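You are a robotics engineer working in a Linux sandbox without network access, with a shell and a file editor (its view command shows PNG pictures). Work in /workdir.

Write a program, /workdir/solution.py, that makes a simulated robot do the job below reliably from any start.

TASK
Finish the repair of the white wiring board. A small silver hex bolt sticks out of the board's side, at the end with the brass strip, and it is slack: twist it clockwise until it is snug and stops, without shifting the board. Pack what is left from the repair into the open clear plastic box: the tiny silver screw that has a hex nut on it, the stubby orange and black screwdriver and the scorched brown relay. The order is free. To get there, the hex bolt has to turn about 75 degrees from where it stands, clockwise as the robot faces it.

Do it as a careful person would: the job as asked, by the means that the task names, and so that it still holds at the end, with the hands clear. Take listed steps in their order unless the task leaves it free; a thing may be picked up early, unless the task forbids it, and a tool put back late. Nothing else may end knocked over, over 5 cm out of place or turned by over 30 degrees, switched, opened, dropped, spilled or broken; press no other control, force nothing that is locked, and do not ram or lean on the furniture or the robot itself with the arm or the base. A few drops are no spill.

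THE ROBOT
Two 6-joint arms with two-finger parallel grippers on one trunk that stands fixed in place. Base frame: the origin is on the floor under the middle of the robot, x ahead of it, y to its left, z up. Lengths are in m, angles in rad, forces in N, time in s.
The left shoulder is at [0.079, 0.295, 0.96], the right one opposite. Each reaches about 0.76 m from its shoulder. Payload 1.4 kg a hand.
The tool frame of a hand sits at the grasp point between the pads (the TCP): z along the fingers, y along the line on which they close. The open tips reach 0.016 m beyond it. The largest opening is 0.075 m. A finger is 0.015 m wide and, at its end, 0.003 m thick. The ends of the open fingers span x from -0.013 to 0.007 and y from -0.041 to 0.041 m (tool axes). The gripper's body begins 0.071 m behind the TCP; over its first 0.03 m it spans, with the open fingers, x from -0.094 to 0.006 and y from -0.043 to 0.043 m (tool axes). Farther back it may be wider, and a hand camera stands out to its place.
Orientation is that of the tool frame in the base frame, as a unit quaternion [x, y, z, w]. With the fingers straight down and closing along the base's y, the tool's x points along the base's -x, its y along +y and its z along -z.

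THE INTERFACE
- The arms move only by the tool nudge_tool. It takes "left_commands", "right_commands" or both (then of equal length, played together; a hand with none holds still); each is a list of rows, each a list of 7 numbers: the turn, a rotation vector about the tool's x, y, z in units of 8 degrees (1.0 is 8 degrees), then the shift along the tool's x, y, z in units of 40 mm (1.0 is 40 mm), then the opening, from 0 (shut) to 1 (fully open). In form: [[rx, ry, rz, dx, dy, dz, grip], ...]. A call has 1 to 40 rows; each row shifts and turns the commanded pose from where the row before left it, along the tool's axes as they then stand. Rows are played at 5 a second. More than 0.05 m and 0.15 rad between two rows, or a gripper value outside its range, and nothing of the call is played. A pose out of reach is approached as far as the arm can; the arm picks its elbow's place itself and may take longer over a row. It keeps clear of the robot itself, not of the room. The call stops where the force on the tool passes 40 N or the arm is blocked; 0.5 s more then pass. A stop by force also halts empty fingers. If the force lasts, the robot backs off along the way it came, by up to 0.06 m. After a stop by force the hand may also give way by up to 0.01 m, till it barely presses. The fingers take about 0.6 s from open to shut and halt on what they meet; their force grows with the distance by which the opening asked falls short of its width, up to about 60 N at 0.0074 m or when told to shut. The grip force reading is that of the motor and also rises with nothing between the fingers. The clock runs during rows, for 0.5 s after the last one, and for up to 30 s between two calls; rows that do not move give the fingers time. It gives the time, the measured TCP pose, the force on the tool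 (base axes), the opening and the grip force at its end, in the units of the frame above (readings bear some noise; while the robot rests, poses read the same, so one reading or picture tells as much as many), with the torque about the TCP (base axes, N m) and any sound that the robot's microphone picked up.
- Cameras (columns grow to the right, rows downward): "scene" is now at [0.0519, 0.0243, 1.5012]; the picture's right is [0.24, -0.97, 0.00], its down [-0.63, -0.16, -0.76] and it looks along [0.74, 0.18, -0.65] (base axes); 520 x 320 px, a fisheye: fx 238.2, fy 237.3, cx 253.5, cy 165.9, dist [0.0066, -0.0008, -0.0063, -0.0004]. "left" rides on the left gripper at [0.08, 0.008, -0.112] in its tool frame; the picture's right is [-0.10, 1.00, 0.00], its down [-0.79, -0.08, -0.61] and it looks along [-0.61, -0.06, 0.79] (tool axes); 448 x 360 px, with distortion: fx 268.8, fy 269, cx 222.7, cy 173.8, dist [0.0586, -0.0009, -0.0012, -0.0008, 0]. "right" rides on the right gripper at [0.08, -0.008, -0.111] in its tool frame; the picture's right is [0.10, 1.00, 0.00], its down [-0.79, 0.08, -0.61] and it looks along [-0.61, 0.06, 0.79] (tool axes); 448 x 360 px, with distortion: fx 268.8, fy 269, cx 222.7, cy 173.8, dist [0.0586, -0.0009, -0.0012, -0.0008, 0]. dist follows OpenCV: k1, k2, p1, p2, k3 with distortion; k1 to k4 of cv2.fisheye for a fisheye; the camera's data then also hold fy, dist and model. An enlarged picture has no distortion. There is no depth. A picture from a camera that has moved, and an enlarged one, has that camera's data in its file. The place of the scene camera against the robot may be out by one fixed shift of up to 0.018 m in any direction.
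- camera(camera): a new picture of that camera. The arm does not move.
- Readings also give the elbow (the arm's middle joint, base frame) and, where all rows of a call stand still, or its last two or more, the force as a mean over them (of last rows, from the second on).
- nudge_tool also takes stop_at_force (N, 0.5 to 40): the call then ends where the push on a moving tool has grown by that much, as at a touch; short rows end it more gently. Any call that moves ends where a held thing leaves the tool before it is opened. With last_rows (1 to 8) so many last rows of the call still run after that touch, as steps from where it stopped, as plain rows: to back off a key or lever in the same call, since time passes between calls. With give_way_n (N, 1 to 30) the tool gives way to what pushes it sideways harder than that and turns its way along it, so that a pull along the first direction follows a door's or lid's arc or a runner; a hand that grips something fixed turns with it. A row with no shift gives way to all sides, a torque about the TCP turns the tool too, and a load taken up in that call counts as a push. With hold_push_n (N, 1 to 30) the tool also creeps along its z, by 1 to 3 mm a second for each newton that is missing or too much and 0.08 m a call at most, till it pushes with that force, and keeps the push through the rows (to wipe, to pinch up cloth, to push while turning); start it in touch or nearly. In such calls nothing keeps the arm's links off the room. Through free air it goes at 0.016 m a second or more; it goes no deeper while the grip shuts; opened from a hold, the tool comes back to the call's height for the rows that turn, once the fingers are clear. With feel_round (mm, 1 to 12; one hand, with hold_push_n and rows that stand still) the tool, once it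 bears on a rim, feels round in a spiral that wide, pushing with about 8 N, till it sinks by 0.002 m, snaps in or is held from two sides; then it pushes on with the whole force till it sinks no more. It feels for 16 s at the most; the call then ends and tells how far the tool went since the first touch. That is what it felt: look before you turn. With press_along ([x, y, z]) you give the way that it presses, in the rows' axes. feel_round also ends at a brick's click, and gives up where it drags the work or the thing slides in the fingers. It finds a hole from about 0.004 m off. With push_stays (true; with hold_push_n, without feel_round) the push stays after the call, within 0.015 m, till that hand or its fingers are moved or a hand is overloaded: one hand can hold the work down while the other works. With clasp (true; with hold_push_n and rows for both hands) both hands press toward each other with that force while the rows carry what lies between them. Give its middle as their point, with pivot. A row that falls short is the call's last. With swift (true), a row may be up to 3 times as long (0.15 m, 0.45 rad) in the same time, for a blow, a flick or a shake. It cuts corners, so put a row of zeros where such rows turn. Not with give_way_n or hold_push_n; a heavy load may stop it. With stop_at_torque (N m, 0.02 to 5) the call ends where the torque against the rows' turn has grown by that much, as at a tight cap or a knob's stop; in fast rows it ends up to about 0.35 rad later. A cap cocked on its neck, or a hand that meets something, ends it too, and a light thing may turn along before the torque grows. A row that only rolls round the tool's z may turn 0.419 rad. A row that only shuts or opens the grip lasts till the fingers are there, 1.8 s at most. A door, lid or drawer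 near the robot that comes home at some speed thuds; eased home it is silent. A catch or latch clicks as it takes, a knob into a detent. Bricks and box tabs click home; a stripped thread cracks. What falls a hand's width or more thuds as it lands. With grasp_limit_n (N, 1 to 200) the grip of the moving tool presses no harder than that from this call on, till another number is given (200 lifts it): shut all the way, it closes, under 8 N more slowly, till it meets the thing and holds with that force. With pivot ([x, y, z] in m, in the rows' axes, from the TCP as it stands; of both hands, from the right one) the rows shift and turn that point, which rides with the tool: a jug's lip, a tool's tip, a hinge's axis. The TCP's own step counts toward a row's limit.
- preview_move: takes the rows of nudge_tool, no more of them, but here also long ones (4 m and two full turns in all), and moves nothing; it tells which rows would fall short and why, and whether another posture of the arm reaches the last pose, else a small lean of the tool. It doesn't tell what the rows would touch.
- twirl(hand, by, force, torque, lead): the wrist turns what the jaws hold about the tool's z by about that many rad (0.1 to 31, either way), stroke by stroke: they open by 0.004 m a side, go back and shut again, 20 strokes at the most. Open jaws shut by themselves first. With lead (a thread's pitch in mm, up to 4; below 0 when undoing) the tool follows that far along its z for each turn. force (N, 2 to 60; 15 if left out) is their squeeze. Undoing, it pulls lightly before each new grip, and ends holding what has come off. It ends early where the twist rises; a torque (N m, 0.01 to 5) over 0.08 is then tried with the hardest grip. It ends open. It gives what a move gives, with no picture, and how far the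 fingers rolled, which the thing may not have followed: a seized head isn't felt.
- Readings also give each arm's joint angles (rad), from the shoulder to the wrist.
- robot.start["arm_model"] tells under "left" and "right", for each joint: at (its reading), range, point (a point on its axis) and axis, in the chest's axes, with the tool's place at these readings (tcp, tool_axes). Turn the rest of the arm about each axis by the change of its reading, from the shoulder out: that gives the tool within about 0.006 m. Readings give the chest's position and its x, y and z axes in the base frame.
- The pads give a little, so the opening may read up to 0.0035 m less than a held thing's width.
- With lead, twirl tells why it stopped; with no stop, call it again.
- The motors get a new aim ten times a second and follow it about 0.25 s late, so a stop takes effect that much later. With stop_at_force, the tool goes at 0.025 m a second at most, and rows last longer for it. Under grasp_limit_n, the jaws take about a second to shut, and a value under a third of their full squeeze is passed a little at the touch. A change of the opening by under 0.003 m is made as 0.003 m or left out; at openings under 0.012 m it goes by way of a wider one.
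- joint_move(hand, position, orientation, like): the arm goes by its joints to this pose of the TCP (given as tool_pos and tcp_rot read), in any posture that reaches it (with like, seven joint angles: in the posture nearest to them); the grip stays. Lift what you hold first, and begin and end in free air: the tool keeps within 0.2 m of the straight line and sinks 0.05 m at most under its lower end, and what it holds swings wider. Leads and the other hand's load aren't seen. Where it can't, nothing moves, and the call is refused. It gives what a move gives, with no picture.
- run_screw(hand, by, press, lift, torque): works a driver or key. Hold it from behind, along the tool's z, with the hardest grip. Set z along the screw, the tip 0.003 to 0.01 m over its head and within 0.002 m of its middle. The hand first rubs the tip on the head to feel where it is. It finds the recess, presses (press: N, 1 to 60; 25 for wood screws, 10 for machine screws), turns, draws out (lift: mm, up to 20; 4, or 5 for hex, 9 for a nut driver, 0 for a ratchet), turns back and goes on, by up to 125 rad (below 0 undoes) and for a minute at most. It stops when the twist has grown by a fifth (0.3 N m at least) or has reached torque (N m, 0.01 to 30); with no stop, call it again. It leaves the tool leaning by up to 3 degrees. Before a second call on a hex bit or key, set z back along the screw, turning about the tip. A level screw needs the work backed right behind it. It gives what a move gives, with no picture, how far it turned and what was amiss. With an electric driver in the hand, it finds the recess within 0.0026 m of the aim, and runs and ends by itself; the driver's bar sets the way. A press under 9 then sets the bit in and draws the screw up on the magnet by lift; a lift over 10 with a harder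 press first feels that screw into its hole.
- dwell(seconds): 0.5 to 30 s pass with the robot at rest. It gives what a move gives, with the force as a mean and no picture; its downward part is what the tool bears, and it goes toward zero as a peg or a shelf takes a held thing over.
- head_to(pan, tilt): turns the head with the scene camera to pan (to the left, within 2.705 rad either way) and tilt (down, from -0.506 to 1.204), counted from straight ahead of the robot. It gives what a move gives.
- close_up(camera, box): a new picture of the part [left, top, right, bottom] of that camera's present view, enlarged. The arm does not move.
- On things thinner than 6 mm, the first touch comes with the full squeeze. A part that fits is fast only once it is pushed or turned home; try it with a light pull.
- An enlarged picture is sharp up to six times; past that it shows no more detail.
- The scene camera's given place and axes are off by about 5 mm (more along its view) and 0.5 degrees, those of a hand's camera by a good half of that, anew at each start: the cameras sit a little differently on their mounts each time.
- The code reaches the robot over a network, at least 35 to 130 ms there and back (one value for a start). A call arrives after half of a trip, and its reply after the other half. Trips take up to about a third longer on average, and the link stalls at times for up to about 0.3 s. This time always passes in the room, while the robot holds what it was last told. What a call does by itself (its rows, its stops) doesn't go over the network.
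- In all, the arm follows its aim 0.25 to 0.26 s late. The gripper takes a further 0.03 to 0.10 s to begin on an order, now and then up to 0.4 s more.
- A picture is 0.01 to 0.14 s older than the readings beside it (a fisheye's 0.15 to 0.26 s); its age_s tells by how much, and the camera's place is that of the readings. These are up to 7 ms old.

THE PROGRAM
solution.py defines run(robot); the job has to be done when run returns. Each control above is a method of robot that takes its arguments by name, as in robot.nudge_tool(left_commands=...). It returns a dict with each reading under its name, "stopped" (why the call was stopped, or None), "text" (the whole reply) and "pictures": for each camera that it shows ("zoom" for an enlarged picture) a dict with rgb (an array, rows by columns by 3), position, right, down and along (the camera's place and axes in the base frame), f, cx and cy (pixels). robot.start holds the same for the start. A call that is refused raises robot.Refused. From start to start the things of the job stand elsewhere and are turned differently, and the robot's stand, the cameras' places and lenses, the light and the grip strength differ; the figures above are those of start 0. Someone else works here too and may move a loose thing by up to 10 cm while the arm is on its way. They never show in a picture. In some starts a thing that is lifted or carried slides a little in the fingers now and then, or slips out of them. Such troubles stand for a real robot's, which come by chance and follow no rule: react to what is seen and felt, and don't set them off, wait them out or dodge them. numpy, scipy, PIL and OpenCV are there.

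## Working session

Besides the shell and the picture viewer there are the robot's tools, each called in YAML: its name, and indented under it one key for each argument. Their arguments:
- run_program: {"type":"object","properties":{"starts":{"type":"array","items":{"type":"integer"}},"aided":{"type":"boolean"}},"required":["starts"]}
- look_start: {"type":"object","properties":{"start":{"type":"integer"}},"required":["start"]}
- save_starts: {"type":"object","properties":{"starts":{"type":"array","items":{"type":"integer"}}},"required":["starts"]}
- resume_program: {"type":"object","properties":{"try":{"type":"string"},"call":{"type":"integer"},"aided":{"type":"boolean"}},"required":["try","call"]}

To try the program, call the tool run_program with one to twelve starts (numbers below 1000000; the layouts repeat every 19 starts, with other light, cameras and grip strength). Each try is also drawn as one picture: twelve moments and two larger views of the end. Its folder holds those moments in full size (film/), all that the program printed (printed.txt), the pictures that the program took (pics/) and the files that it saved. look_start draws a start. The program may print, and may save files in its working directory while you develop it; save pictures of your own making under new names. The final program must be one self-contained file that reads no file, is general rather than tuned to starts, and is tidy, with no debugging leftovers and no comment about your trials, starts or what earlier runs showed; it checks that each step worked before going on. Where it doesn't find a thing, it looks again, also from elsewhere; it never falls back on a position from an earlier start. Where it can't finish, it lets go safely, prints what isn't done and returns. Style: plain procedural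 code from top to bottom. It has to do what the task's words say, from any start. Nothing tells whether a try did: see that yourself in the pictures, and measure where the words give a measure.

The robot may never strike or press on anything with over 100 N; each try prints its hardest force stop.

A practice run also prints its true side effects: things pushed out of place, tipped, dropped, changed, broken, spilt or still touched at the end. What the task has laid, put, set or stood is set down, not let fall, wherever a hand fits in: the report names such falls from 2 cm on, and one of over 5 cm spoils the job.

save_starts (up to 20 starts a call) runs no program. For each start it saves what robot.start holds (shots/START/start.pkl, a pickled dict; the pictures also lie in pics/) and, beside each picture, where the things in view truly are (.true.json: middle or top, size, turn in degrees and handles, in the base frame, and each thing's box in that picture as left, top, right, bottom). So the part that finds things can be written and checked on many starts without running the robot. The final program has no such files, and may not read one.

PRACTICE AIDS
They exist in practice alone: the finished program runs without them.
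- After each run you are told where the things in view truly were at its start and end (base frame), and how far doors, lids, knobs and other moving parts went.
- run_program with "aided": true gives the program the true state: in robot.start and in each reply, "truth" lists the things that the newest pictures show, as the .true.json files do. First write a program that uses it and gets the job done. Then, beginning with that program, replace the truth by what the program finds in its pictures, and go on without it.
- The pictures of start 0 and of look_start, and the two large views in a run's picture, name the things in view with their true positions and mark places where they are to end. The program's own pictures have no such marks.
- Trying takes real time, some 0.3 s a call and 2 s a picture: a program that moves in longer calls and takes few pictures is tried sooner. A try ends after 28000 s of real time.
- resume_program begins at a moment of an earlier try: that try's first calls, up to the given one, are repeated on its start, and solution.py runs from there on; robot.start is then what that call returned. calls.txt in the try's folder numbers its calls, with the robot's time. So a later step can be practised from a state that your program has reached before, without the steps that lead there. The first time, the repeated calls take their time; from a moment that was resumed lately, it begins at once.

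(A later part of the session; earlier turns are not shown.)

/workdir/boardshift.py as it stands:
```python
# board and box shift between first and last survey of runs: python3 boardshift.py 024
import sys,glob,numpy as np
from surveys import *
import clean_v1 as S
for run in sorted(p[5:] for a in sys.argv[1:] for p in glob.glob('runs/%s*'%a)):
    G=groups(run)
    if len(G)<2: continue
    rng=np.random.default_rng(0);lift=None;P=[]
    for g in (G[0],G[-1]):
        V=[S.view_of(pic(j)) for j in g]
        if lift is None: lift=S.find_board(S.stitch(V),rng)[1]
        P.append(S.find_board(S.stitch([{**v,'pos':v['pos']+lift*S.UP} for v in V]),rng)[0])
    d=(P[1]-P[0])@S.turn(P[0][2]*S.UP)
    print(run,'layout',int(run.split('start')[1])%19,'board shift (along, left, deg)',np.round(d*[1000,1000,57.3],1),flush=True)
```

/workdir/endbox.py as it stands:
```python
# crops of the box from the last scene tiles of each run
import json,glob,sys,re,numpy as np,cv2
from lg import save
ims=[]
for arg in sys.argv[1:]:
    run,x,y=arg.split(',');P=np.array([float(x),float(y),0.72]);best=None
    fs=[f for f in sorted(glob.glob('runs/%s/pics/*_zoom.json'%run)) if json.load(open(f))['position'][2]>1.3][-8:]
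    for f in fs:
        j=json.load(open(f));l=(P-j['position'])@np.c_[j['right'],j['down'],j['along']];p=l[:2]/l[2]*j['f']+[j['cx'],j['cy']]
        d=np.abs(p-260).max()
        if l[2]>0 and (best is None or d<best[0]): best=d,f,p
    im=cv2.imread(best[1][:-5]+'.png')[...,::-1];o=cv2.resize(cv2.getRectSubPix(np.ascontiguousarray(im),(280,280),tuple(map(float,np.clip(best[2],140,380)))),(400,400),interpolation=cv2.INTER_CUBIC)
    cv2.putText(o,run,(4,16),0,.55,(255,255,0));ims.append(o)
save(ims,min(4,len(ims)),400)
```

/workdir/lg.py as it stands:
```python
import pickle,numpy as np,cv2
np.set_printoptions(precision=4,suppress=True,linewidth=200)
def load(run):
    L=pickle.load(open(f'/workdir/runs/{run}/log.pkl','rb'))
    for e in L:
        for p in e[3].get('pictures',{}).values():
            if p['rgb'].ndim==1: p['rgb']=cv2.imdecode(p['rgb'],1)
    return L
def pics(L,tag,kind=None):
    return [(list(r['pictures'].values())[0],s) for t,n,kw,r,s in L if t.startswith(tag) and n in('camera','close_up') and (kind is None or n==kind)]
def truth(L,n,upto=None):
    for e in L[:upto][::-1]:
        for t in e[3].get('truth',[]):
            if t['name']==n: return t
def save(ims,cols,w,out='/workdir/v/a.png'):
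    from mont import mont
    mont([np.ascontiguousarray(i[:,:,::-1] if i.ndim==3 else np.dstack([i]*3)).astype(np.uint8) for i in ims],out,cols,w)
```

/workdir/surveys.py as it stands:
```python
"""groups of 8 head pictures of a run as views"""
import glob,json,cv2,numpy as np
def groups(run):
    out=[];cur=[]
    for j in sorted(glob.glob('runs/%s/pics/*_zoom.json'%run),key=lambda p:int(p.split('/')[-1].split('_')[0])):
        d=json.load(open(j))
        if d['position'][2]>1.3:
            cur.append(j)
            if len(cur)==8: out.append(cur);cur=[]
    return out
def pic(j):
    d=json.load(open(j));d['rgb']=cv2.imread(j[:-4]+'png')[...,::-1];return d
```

View /workdir/v/a.png

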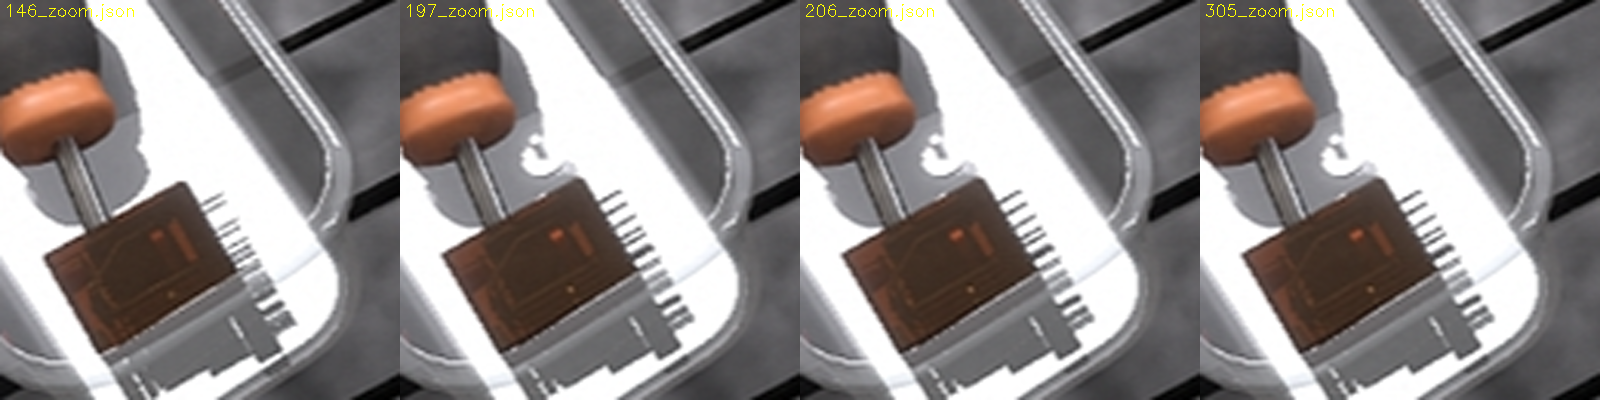

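run_program:
  starts: [324,325,326,4009,4010,4013,4017,4025]

```text
start 324: the program ran to its end; ended at 546 s after 280 calls; force stops 0; side effects: none; picture: runs/030_start324/film.png
truly, at the start (base frame, m): hex bolt middle [0.307, -0.17, 0.714], turned to 75.0 degrees (shut 0.0, open 1800.0); spare screw with nut middle [0.506, 0.192, 0.712], turned -177.0 degrees; lidded parts box middle [0.51, -0.037, 0.735], turned -173.0 degrees; stubby screwdriver middle [0.577, 0.149, 0.721], turned -151.0 degrees; scorched relay middle [0.687, 0.126, 0.716], turned 65.0 degrees; plug-in relay middle [0.366, -0.227, 0.767], turned 176.0 degrees; plug-in relay middle [0.389, -0.229, 0.767], turned 176.0 degrees; plug-in relay middle [0.413, -0.23, 0.767], turned 176.0 degrees; ninth front relay base middle [0.366, -0.227, 0.739], slid to 0.0 (shut 0.0, open 0.0); eighth front relay base middle [0.389, -0.229, 0.739], slid to 0.0 (shut 0.0, open 0.0); yellow wire length middle [0.359, -0.268, 0.744], turned to -0.0 degrees (shut 0.0, open 110.0); seventh front relay base middle [0.413, -0.23, 0.739], slid to 0.0 (shut 0.0, open 0.0); yellow wire length middle [0.351, -0.295, 0.757], turned to 0.0 degrees (shut 0.0, open 110.0); black wire length middle [0.382, -0.27, 0.744], turned to -0.1 degrees (shut 0.0, open 110.0); black wire length middle [0.391, -0.271, 0.744], turned to -0.0 degrees (shut 0.0, open 110.0); black wire length middle [0.374, -0.297, 0.753], turned to -0.0 degrees (shut 0.0, open 110.0)
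truly, at the end (base frame, m): spare screw with nut middle [0.454, -0.04, 0.713], turned 112.0 degrees; lidded parts box middle [0.509, -0.037, 0.735], turned -174.0 degrees; stubby screwdriver middle [0.529, -0.041, 0.725], turned -158.0 degrees; scorched relay middle [0.495, -0.035, 0.727], turned -52.0 degrees
truly, parts that move: hex bolt turns from 0 (shut) to 1800 (open) degrees: 75 at the start, -0 to 75 on the way, -0 at the end; ninth front relay base slides from 0 (shut) to 0 (open) mm: 0 at the start, 0 to 0 on the way, 0 at the end; eighth front relay base slides from 0 (shut) to 0 (open) mm: 0 at the start, 0 to 0 on the way, 0 at the end; yellow wire length turns from 0 (shut) to 110 (open) degrees: -0 at the start, -1.1 to -0 on the way, -1.1 at the end; seventh front relay base slides from 0 (shut) to 0 (open) mm: 0 at the start, 0 to 0 on the way, 0 at the end; yellow wire length turns from 0 (shut) to 110 (open) degrees: 0 at the start, 0 to 0 on the way, 0 at the end; black wire length turns from 0 (shut) to 110 (open) degrees: -0.1 at the start, -0.3 to -0.1 on the way, -0.3 at the end; black wire length turns from 0 (shut) to 110 (open) degrees: -0 at the start, -0 to -0 on the way, -0 at the end
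Trying again, as the left hand was stopped: stopped in row 7 (left hand): the held thing left the tool; the commanded pose is now the measured one
Trying again, as the left hand was stopped: stopped in row 6 (left hand): the held thing left the tool; the commanded pose is now the measured one
The bolt is snug and the three things are in the box.

start 325: the program ran to its end; ended at 502 s after 248 calls; force stops 0; side effects: none; picture: runs/030_start325/film.png
truly, at the start (base frame, m): hex bolt middle [0.326, -0.23, 0.714], turned to 75.0 degrees (shut 0.0, open 1800.0); spare screw with nut middle [0.531, 0.093, 0.712], turned -87.0 degrees; lidded parts box middle [0.579, -0.11, 0.735], turned 167.0 degrees; stubby screwdriver middle [0.607, 0.041, 0.721], turned -141.0 degrees; scorched relay middle [0.711, 0.06, 0.716], turned 64.0 degrees; plug-in relay middle [0.385, -0.288, 0.767], turned 175.0 degrees; plug-in relay middle [0.408, -0.29, 0.767], turned 175.0 degrees; plug-in relay middle [0.431, -0.292, 0.767], turned 175.0 degrees; ninth front relay base middle [0.385, -0.287, 0.739], slid to 0.0 (shut 0.0, open 0.0); eighth front relay base middle [0.408, -0.289, 0.739], slid to 0.0 (shut 0.0, open 0.0); yellow wire length middle [0.377, -0.329, 0.744], turned to -0.0 degrees (shut 0.0, open 110.0); yellow wire length middle [0.368, -0.356, 0.757], turned to 0.0 degrees (shut 0.0, open 110.0); seventh front relay base middle [0.431, -0.291, 0.739], slid to 0.0 (shut 0.0, open 0.0); black wire length middle [0.4, -0.331, 0.744], turned to -0.1 degrees (shut 0.0, open 110.0); black wire length middle [0.409, -0.331, 0.744], turned to -0.0 degrees (shut 0.0, open 110.0); black wire length middle [0.391, -0.358, 0.753], turned to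 -0.0 degrees (shut 0.0, open 110.0)
truly, at the end (base frame, m): hex bolt middle [0.327, -0.23, 0.714], turned to -0.0 degrees (shut 0.0, open 1800.0); spare screw with nut middle [0.566, -0.127, 0.714], turned -69.0 degrees; lidded parts box middle [0.576, -0.114, 0.735], turned 171.0 degrees; stubby screwdriver middle [0.589, -0.131, 0.725], turned -167.0 degrees; scorched relay middle [0.533, -0.104, 0.72], turned 100.0 degrees
truly, parts that move: hex bolt turns from 0 (shut) to 1800 (open) degrees: 75 at the start, -0 to 75 on the way, -0 at the end; ninth front relay base slides from 0 (shut) to 0 (open) mm: 0 at the start, 0 to 0 on the way, 0 at the end; eighth front relay base slides from 0 (shut) to 0 (open) mm: 0 at the start, 0 to 0 on the way, 0 at the end; yellow wire length turns from 0 (shut) to 110 (open) degrees: -0 at the start, -1.1 to -0 on the way, -1.1 at the end; yellow wire length turns from 0 (shut) to 110 (open) degrees: 0 at the start, 0 to 0 on the way, 0 at the end; seventh front relay base slides from 0 (shut) to 0 (open) mm: 0 at the start, 0 to 0 on the way, 0 at the end; black wire length turns from 0 (shut) to 110 (open) degrees: -0.1 at the start, -0.3 to -0.1 on the way, -0.3 at the end; black wire length turns from 0 (shut) to 110 (open) degrees: -0 at the start, -0.1 to -0 on the way, -0.1 at the end
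Trying again, as the left hand was stopped: stopped in row 5 (left hand): the held thing left the tool; the commanded pose is now the measured one
The bolt is snug and the three things are in the box.

start 326: the program ran to its end; ended at 484 s after 254 calls; force stops 0; side effects: none; picture: runs/030_start326/film.png
truly, at the start (base frame, m): hex bolt middle [0.398, 0.091, 0.714], turned to 75.0 degrees (shut 0.0, open 1800.0); lidded parts box middle [0.449, 0.332, 0.735], turned -168.0 degrees; stubby screwdriver middle [0.359, 0.506, 0.721], turned 162.0 degrees; scorched relay middle [0.465, 0.567, 0.716], turned 109.0 degrees; half-connected wire middle [0.556, 0.263, 0.732], turned -140.0 degrees; half-connected wire middle [0.549, 0.269, 0.723], turned -140.0 degrees; white wire length middle [0.524, 0.265, 0.707], turned to -0.0 degrees (shut 0.0, open 110.0); yellow wire length middle [0.544, 0.273, 0.715], turned to 0.0 degrees (shut 0.0, open 110.0); half-connected wire middle [0.571, 0.282, 0.731], turned -140.0 degrees; half-connected wire middle [0.563, 0.274, 0.729], turned -140.0 degrees; yellow wire length middle [0.578, 0.269, 0.742], turned to 0.0 degrees (shut 0.0, open 110.0); yellow wire length middle [0.583, 0.276, 0.74], turned to 0.0 degrees (shut 0.0, open 110.0); white wire length middle [0.573, 0.271, 0.731], turned to -0.0 degrees (shut 0.0, open 110.0); half-connected wire middle [0.58, 0.294, 0.725], turned -140.0 degrees; blue wire length middle [0.601, 0.283, 0.737], turned to -0.0 degrees (shut 0.0, open 110.0); board wire middle [0.598, 0.306, 0.724], turned -140.0 degrees
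truly, at the end (base frame, m): hex bolt middle [0.398, 0.091, 0.714], turned to -0.0 degrees (shut 0.0, open 1800.0); lidded parts box middle [0.449, 0.332, 0.735], turned -168.0 degrees; stubby screwdriver middle [0.462, 0.334, 0.725], turned -166.0 degrees; scorched relay middle [0.415, 0.32, 0.724], turned 9.0 degrees; lid middle [0.109, 0.627, 0.723], turned 130.0 degrees; cross-head screwdriver middle [0.084, 0.858, 0.719], turned 130.0 degrees
truly, parts that move: hex bolt turns from 0 (shut) to 1800 (open) degrees: 75 at the start, -0 to 75 on the way, -0 at the end; white wire length turns from 0 (shut) to 110 (open) degrees: -0 at the start, -0 to -0 on the way, -0 at the end; yellow wire length turns from 0 (shut) to 110 (open) degrees: 0 at the start, 0 to 0 on the way, 0 at the end; yellow wire length turns from 0 (shut) to 110 (open) degrees: 0 at the start, 0 to 0 on the way, 0 at the end; yellow wire length turns from 0 (shut) to 110 (open) degrees: 0 at the start, 0 to 0 on the way, 0 at the end; white wire length turns from 0 (shut) to 110 (open) degrees: -0 at the start, -0 to -0 on the way, -0 at the end; blue wire length turns from 0 (shut) to 110 (open) degrees: -0 at the start, -0 to -0 on the way, 0 at the end; white wire length turns from 0 (shut) to 110 (open) degrees: -0 at the start, -0 to -0 on the way, -0 at the end
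Trying again, as the left hand was stopped: stopped in row 8 (left hand): the held thing left the tool; the commanded pose is now the measured one
The bolt is snug and the three things are in the box.

start 4009: the program ran to its end; ended at 448 s after 234 calls; force stops 0; side effects: none; picture: runs/030_start4009/film.png
truly, at the start (base frame, m): hex bolt middle [0.332, -0.153, 0.714], turned to 75.0 degrees (shut 0.0, open 1800.0); lidded parts box middle [0.538, -0.013, 0.735], turned -157.0 degrees; stubby screwdriver middle [0.598, 0.194, 0.721], turned -131.0 degrees; scorched relay middle [0.697, 0.161, 0.716], turned 68.0 degrees; yellow wire length middle [0.391, -0.309, 0.767], turned to 0.0 degrees (shut 0.0, open 110.0); board wire middle [0.418, -0.322, 0.77], turned 179.0 degrees; short clear terminal cover middle [0.415, -0.334, 0.75], turned 179.0 degrees; eighth rear relay base middle [0.386, -0.319, 0.738], slid to -0.0 (shut 0.0, open 0.0); yellow wire length middle [0.382, -0.276, 0.757], turned to 0.0 degrees (shut 0.0, open 110.0); yellow wire length middle [0.45, -0.305, 0.771], turned to -0.0 degrees (shut 0.0, open 110.0); plug-in relay middle [0.47, -0.321, 0.767], turned 179.0 degrees; seventh rear relay base middle [0.444, -0.32, 0.738], slid to -0.0 (shut 0.0, open 0.0); yellow wire length middle [0.389, -0.249, 0.744], turned to -0.0 degrees (shut 0.0, open 110.0); black wire length middle [0.398, -0.26, 0.734], turned to 0.0 degrees (shut 0.0, open 110.0); plug-in relay middle [0.394, -0.207, 0.767], turned 179.0 degrees; black wire length middle [0.412, -0.249, 0.744], turned to -0.1 degrees (shut 0.0, open 110.0)
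truly, at the end (base frame, m): lidded parts box middle [0.537, -0.013, 0.735], turned -158.0 degrees; stubby screwdriver middle [0.563, -0.017, 0.725], turned -145.0 degrees; scorched relay middle [0.514, -0.025, 0.72], turned 157.0 degrees
truly, parts that move: hex bolt turns from 0 (shut) to 1800 (open) degrees: 75 at the start, -0 to 75 on the way, -0 at the end; yellow wire length turns from 0 (shut) to 110 (open) degrees: 0 at the start, 0 to 0 on the way, 0 at the end; eighth rear relay base slides from 0 (shut) to 0 (open) mm: -0 at the start, -0 to -0 on the way, -0 at the end; yellow wire length turns from 0 (shut) to 110 (open) degrees: 0 at the start, 0 to 0 on the way, 0 at the end; yellow wire length turns from 0 (shut) to 110 (open) degrees: -0 at the start, -0 to -0 on the way, -0 at the end; seventh rear relay base slides from 0 (shut) to 0 (open) mm: -0 at the start, -0 to -0 on the way, -0 at the end; yellow wire length turns from 0 (shut) to 110 (open) degrees: -0 at the start, -0 to -0 on the way, -0 at the end; black wire length turns from 0 (shut) to 110 (open) degrees: 0 at the start, 0 to 0 on the way, -0 at the end
The bolt is snug and the three things are in the box.

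start 4010: the program ran to its end; ended at 504 s after 263 calls; force stops 0; side effects: none; picture: runs/030_start4010/film.png
truly, at the start (base frame, m): hex bolt middle [0.307, -0.17, 0.714], turned to 75.0 degrees (shut 0.0, open 1800.0); spare screw with nut middle [0.506, 0.192, 0.712], turned -177.0 degrees; lidded parts box middle [0.51, -0.038, 0.735], turned -173.0 degrees; stubby screwdriver middle [0.577, 0.148, 0.721], turned -151.0 degrees; scorched relay middle [0.687, 0.125, 0.716], turned 65.0 degrees; plug-in relay middle [0.366, -0.227, 0.767], turned 176.0 degrees; plug-in relay middle [0.389, -0.229, 0.767], turned 176.0 degrees; plug-in relay middle [0.412, -0.231, 0.767], turned 176.0 degrees; ninth front relay base middle [0.366, -0.227, 0.739], slid to 0.0 (shut 0.0, open 0.0); eighth front relay base middle [0.389, -0.229, 0.739], slid to 0.0 (shut 0.0, open 0.0); yellow wire length middle [0.359, -0.269, 0.744], turned to -0.0 degrees (shut 0.0, open 110.0); seventh front relay base middle [0.412, -0.23, 0.739], slid to 0.0 (shut 0.0, open 0.0); yellow wire length middle [0.351, -0.296, 0.757], turned to 0.0 degrees (shut 0.0, open 110.0); black wire length middle [0.382, -0.27, 0.744], turned to -0.1 degrees (shut 0.0, open 110.0); black wire length middle [0.391, -0.271, 0.744], turned to -0.0 degrees (shut 0.0, open 110.0); black wire length middle [0.374, -0.297, 0.753], turned to -0.0 degrees (shut 0.0, open 110.0)
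truly, at the end (base frame, m): hex bolt middle [0.307, -0.171, 0.714], turned to -0.0 degrees (shut 0.0, open 1800.0); spare screw with nut middle [0.522, -0.014, 0.716], turned 115.0 degrees; lidded parts box middle [0.51, -0.038, 0.735], turned -174.0 degrees; stubby screwdriver middle [0.534, -0.047, 0.725], turned -157.0 degrees; scorched relay middle [0.477, -0.038, 0.72], turned 157.0 degrees
truly, parts that move: hex bolt turns from 0 (shut) to 1800 (open) degrees: 75 at the start, -0 to 75 on the way, -0 at the end; ninth front relay base slides from 0 (shut) to 0 (open) mm: 0 at the start, 0 to 0 on the way, 0 at the end; eighth front relay base slides from 0 (shut) to 0 (open) mm: 0 at the start, 0 to 0 on the way, 0 at the end; yellow wire length turns from 0 (shut) to 110 (open) degrees: -0 at the start, -1.2 to -0 on the way, -1.2 at the end; seventh front relay base slides from 0 (shut) to 0 (open) mm: 0 at the start, 0 to 0 on the way, 0 at the end; yellow wire length turns from 0 (shut) to 110 (open) degrees: 0 at the start, 0 to 0 on the way, 0 at the end; black wire length turns from 0 (shut) to 110 (open) degrees: -0.1 at the start, -0.3 to -0.1 on the way, -0.3 at the end; black wire length turns from 0 (shut) to 110 (open) degrees: -0 at the start, -0 to -0 on the way, -0 at the end
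Trying again, as the screwdriver does not show where it was
The bolt is snug and the three things are in the box.

start 4013: the program ran to its end; ended at 494 s after 249 calls; force stops 0; side effects: none; picture: runs/030_start4013/film.png
truly, at the start (base frame, m): spare screw with nut middle [0.318, 0.464, 0.712], turned 90.0 degrees; lidded parts box middle [0.496, 0.338, 0.735], turned 86.0 degrees; stubby screwdriver middle [0.402, 0.545, 0.721], turned 123.0 degrees; scorched relay middle [0.5, 0.531, 0.716], turned 109.0 degrees; right brass pad middle [0.423, 0.651, 0.749], slid to 0.0 (shut 0.0, open 0.0); lid middle [0.144, 0.593, 0.723], turned 130.0 degrees; left brass pad middle [0.395, 0.684, 0.749], slid to 0.0 (shut 0.0, open 0.0); test button middle [0.427, 0.708, 0.752], slid to -0.0 (shut 0.0, open 0.003); tester relay base middle [0.394, 0.739, 0.76], slid to 0.0 (shut 0.0, open 0.0); relay tester middle [0.402, 0.729, 0.726], turned 130.0 degrees; white wire length middle [0.556, 0.228, 0.707], turned to -0.0 degrees (shut 0.0, open 110.0); yellow wire length middle [0.555, 0.213, 0.707], turned to -0.0 degrees (shut 0.0, open 110.0); blue wire length middle [0.573, 0.205, 0.725], turned to 0.0 degrees (shut 0.0, open 110.0); yellow wire length middle [0.559, 0.206, 0.709], turned to -0.0 degrees (shut 0.0, open 110.0); black wire length middle [0.658, 0.529, 0.707], turned to 0.0 degrees (shut 0.0, open 110.0); yellow wire length middle [0.576, 0.197, 0.725], turned to 0.0 degrees (shut 0.0, open 110.0)
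truly, at the end (base frame, m): spare screw with nut middle [0.498, 0.403, 0.714], turned 73.0 degrees; lidded parts box middle [0.497, 0.34, 0.735], turned 85.0 degrees; stubby screwdriver middle [0.506, 0.321, 0.725], turned 74.0 degrees; scorched relay middle [0.492, 0.356, 0.725], turned -11.0 degrees; lid middle [0.144, 0.593, 0.723], turned 130.0 degrees; cross-head screwdriver middle [0.121, 0.824, 0.719], turned 130.0 degrees
truly, parts that move: right brass pad slides from 0 (shut) to 0 (open) mm: 0 at the start, 0 to 0 on the way, 0 at the end; left brass pad slides from 0 (shut) to 0 (open) mm: 0 at the start, 0 to 0 on the way, 0 at the end; test button slides from 0 (shut) to 3 (open) mm: -0 at the start, -0 to -0 on the way, -0 at the end; tester relay base slides from 0 (shut) to 0 (open) mm: 0 at the start, 0 to 0 on the way, 0 at the end; white wire length turns from 0 (shut) to 110 (open) degrees: -0 at the start, -0 to -0 on the way, -0 at the end; yellow wire length turns from 0 (shut) to 110 (open) degrees: -0 at the start, -0 to -0 on the way, -0 at the end; blue wire length turns from 0 (shut) to 110 (open) degrees: 0 at the start, 0 to 0 on the way, 0 at the end; yellow wire length turns from 0 (shut) to 110 (open) degrees: -0 at the start, -0 to -0 on the way, -0 at the end
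Trying again, as the rim of the box does not show where it was
The bolt is snug and the three things are in the box.

start 4017: the program ran to its end; ended at 458 s after 243 calls; force stops 0; side effects: none; picture: runs/030_start4017/film.png
truly, at the start (base frame, m): hex bolt middle [0.307, -0.147, 0.714], turned to 75.0 degrees (shut 0.0, open 1800.0); spare screw with nut middle [0.453, 0.172, 0.712], turned -98.0 degrees; lidded parts box middle [0.521, 0.019, 0.735], turned 96.0 degrees; stubby screwdriver middle [0.528, 0.234, 0.721], turned 153.0 degrees; scorched relay middle [0.658, 0.183, 0.716], turned 70.0 degrees; plug-in relay middle [0.371, -0.198, 0.767], turned -179.0 degrees; plug-in relay middle [0.394, -0.198, 0.767], turned -179.0 degrees; plug-in relay middle [0.418, -0.197, 0.767], turned -179.0 degrees; ninth front relay base middle [0.371, -0.198, 0.739], slid to 0.0 (shut 0.0, open 0.0); eighth front relay base middle [0.394, -0.197, 0.739], slid to 0.0 (shut 0.0, open 0.0); seventh front relay base middle [0.418, -0.197, 0.739], slid to 0.0 (shut 0.0, open 0.0); yellow wire length middle [0.368, -0.24, 0.744], turned to -0.0 degrees (shut 0.0, open 110.0); yellow wire length middle [0.362, -0.268, 0.757], turned to 0.0 degrees (shut 0.0, open 110.0); black wire length middle [0.391, -0.239, 0.744], turned to -0.1 degrees (shut 0.0, open 110.0); black wire length middle [0.4, -0.239, 0.744], turned to -0.0 degrees (shut 0.0, open 110.0); sixth front relay base middle [0.444, -0.196, 0.738], slid to -0.0 (shut 0.0, open 0.0)
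truly, at the end (base frame, m): spare screw with nut middle [0.506, -0.002, 0.713], turned -163.0 degrees; lidded parts box middle [0.521, 0.019, 0.735], turned 97.0 degrees; stubby screwdriver middle [0.539, 0.004, 0.725], turned 79.0 degrees; scorched relay middle [0.513, 0.049, 0.72], turned 155.0 degrees
truly, parts that move: hex bolt turns from 0 (shut) to 1800 (open) degrees: 75 at the start, -0 to 75 on the way, 0 at the end; ninth front relay base slides from 0 (shut) to 0 (open) mm: 0 at the start, 0 to 0 on the way, 0 at the end; eighth front relay base slides from 0 (shut) to 0 (open) mm: 0 at the start, 0 to 0 on the way, 0 at the end; seventh front relay base slides from 0 (shut) to 0 (open) mm: 0 at the start, 0 to 0 on the way, 0 at the end; yellow wire length turns from 0 (shut) to 110 (open) degrees: -0 at the start, -1.3 to -0 on the way, -1.3 at the end; yellow wire length turns from 0 (shut) to 110 (open) degrees: 0 at the start, 0 to 0 on the way, 0 at the end; black wire length turns from 0 (shut) to 110 (open) degrees: -0.1 at the start, -0.3 to -0.1 on the way, -0.3 at the end; black wire length turns from 0 (shut) to 110 (open) degrees: -0 at the start, -0.1 to -0 on the way, -0.1 at the end
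The bolt is snug and the three things are in the box.

start 4025: the program ran to its end; ended at 474 s after 242 calls; force stops 0; side effects: none; picture: runs/030_start4025/film.png
truly, at the start (base frame, m): hex bolt middle [0.639, -0.237, 0.714], turned to 75.0 degrees (shut 0.0, open 1800.0); spare screw with nut middle [0.497, 0.158, 0.712], turned -174.0 degrees; lidded parts box middle [0.657, 0.04, 0.735], turned 33.0 degrees; stubby screwdriver middle [0.64, 0.191, 0.721], turned -139.0 degrees; scorched relay middle [0.703, 0.241, 0.716], turned 110.0 degrees; lid middle [0.346, 0.298, 0.723], turned 131.0 degrees; tester dial middle [0.534, 0.464, 0.757], turned to 0.0 degrees (shut 0.0, open 80.0); cross-head screwdriver middle [0.32, 0.528, 0.719], turned 131.0 degrees; tester relay base middle [0.594, 0.447, 0.76], slid to 0.0 (shut 0.0, open 0.0); relay tester middle [0.602, 0.438, 0.726], turned 131.0 degrees; plug-in relay middle [0.468, 0.534, 0.718], turned 90.0 degrees; nine volt battery middle [0.589, 0.508, 0.773], turned 131.0 degrees; battery holder middle [0.589, 0.508, 0.753], slid to 0.0 (shut 0.0, open 0.0)
truly, at the end (base frame, m): hex bolt middle [0.639, -0.236, 0.714], turned to -0.0 degrees (shut 0.0, open 1800.0); spare screw with nut middle [0.64, 0.013, 0.736], turned -127.0 degrees; lidded parts box middle [0.658, 0.04, 0.735], turned 33.0 degrees; stubby screwdriver middle [0.675, 0.056, 0.725], turned -178.0 degrees; scorched relay middle [0.644, 0.011, 0.72], turned -178.0 degrees; top drawer middle [0.039, 0.851, 0.729], slid to 0.0 (shut 0.0, open 0.304)
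truly, parts that move: hex bolt turns from 0 (shut) to 1800 (open) degrees: 75 at the start, -0 to 75 on the way, -0 at the end; tester dial turns from 0 (shut) to 80 (open) degrees: 0 at the start, 0 to 0 on the way, 0 at the end; tester relay base slides from 0 (shut) to 0 (open) mm: 0 at the start, 0 to 0 on the way, 0 at the end; battery holder slides from 0 (shut) to 0 (open) mm: 0 at the start, 0 to 0 on the way, 0 at the end; top drawer slides from 0 (shut) to 304 (open) mm: 0 at the start, 0 to 0 on the way, 0 at the end; ninth front relay base slides from 0 (shut) to 0 (open) mm: 0 at the start, 0 to 0 on the way, 0 at the end; blue wire length turns from 0 (shut) to 110 (open) degrees: 0 at the start, 0 to 0 on the way, 0 at the end; yellow wire length turns from 0 (shut) to 110 (open) degrees: -0 at the start, -1.3 to -0 on the way, -1.3 at the end
The bolt is snug and the three things are in the box.
```

```bash
cd /workdir; python3 boardshift.py 030; python3 endbox.py 030_start326,0.449,0.332 030_start4009,0.537,-0.013 030_start4025,0.658,0.04 030_start324,0.509,-0.037
```

```text
030_start324 layout 1 board shift (along, left, deg) [ 0.1 -0.8  0. ]
030_start325 layout 2 board shift (along, left, deg) [-0.7  0.2  0.1]
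030_start326 layout 3 board shift (along, left, deg) [ 0.3 -0.3  0. ]
030_start4009 layout 0 board shift (along, left, deg) [-0.5 -1.2  0.2]
030_start4010 layout 1 board shift (along, left, deg) [-0.4 -0.2  0.1]
030_start4013 layout 4 board shift (along, left, deg) [-0.1  0.1  0. ]
030_start4017 layout 8 board shift (along, left, deg) [-0.2 -0.4  0.1]
030_start4025 layout 16 board shift (along, left, deg) [-0.1  0.2 -0. ]
```

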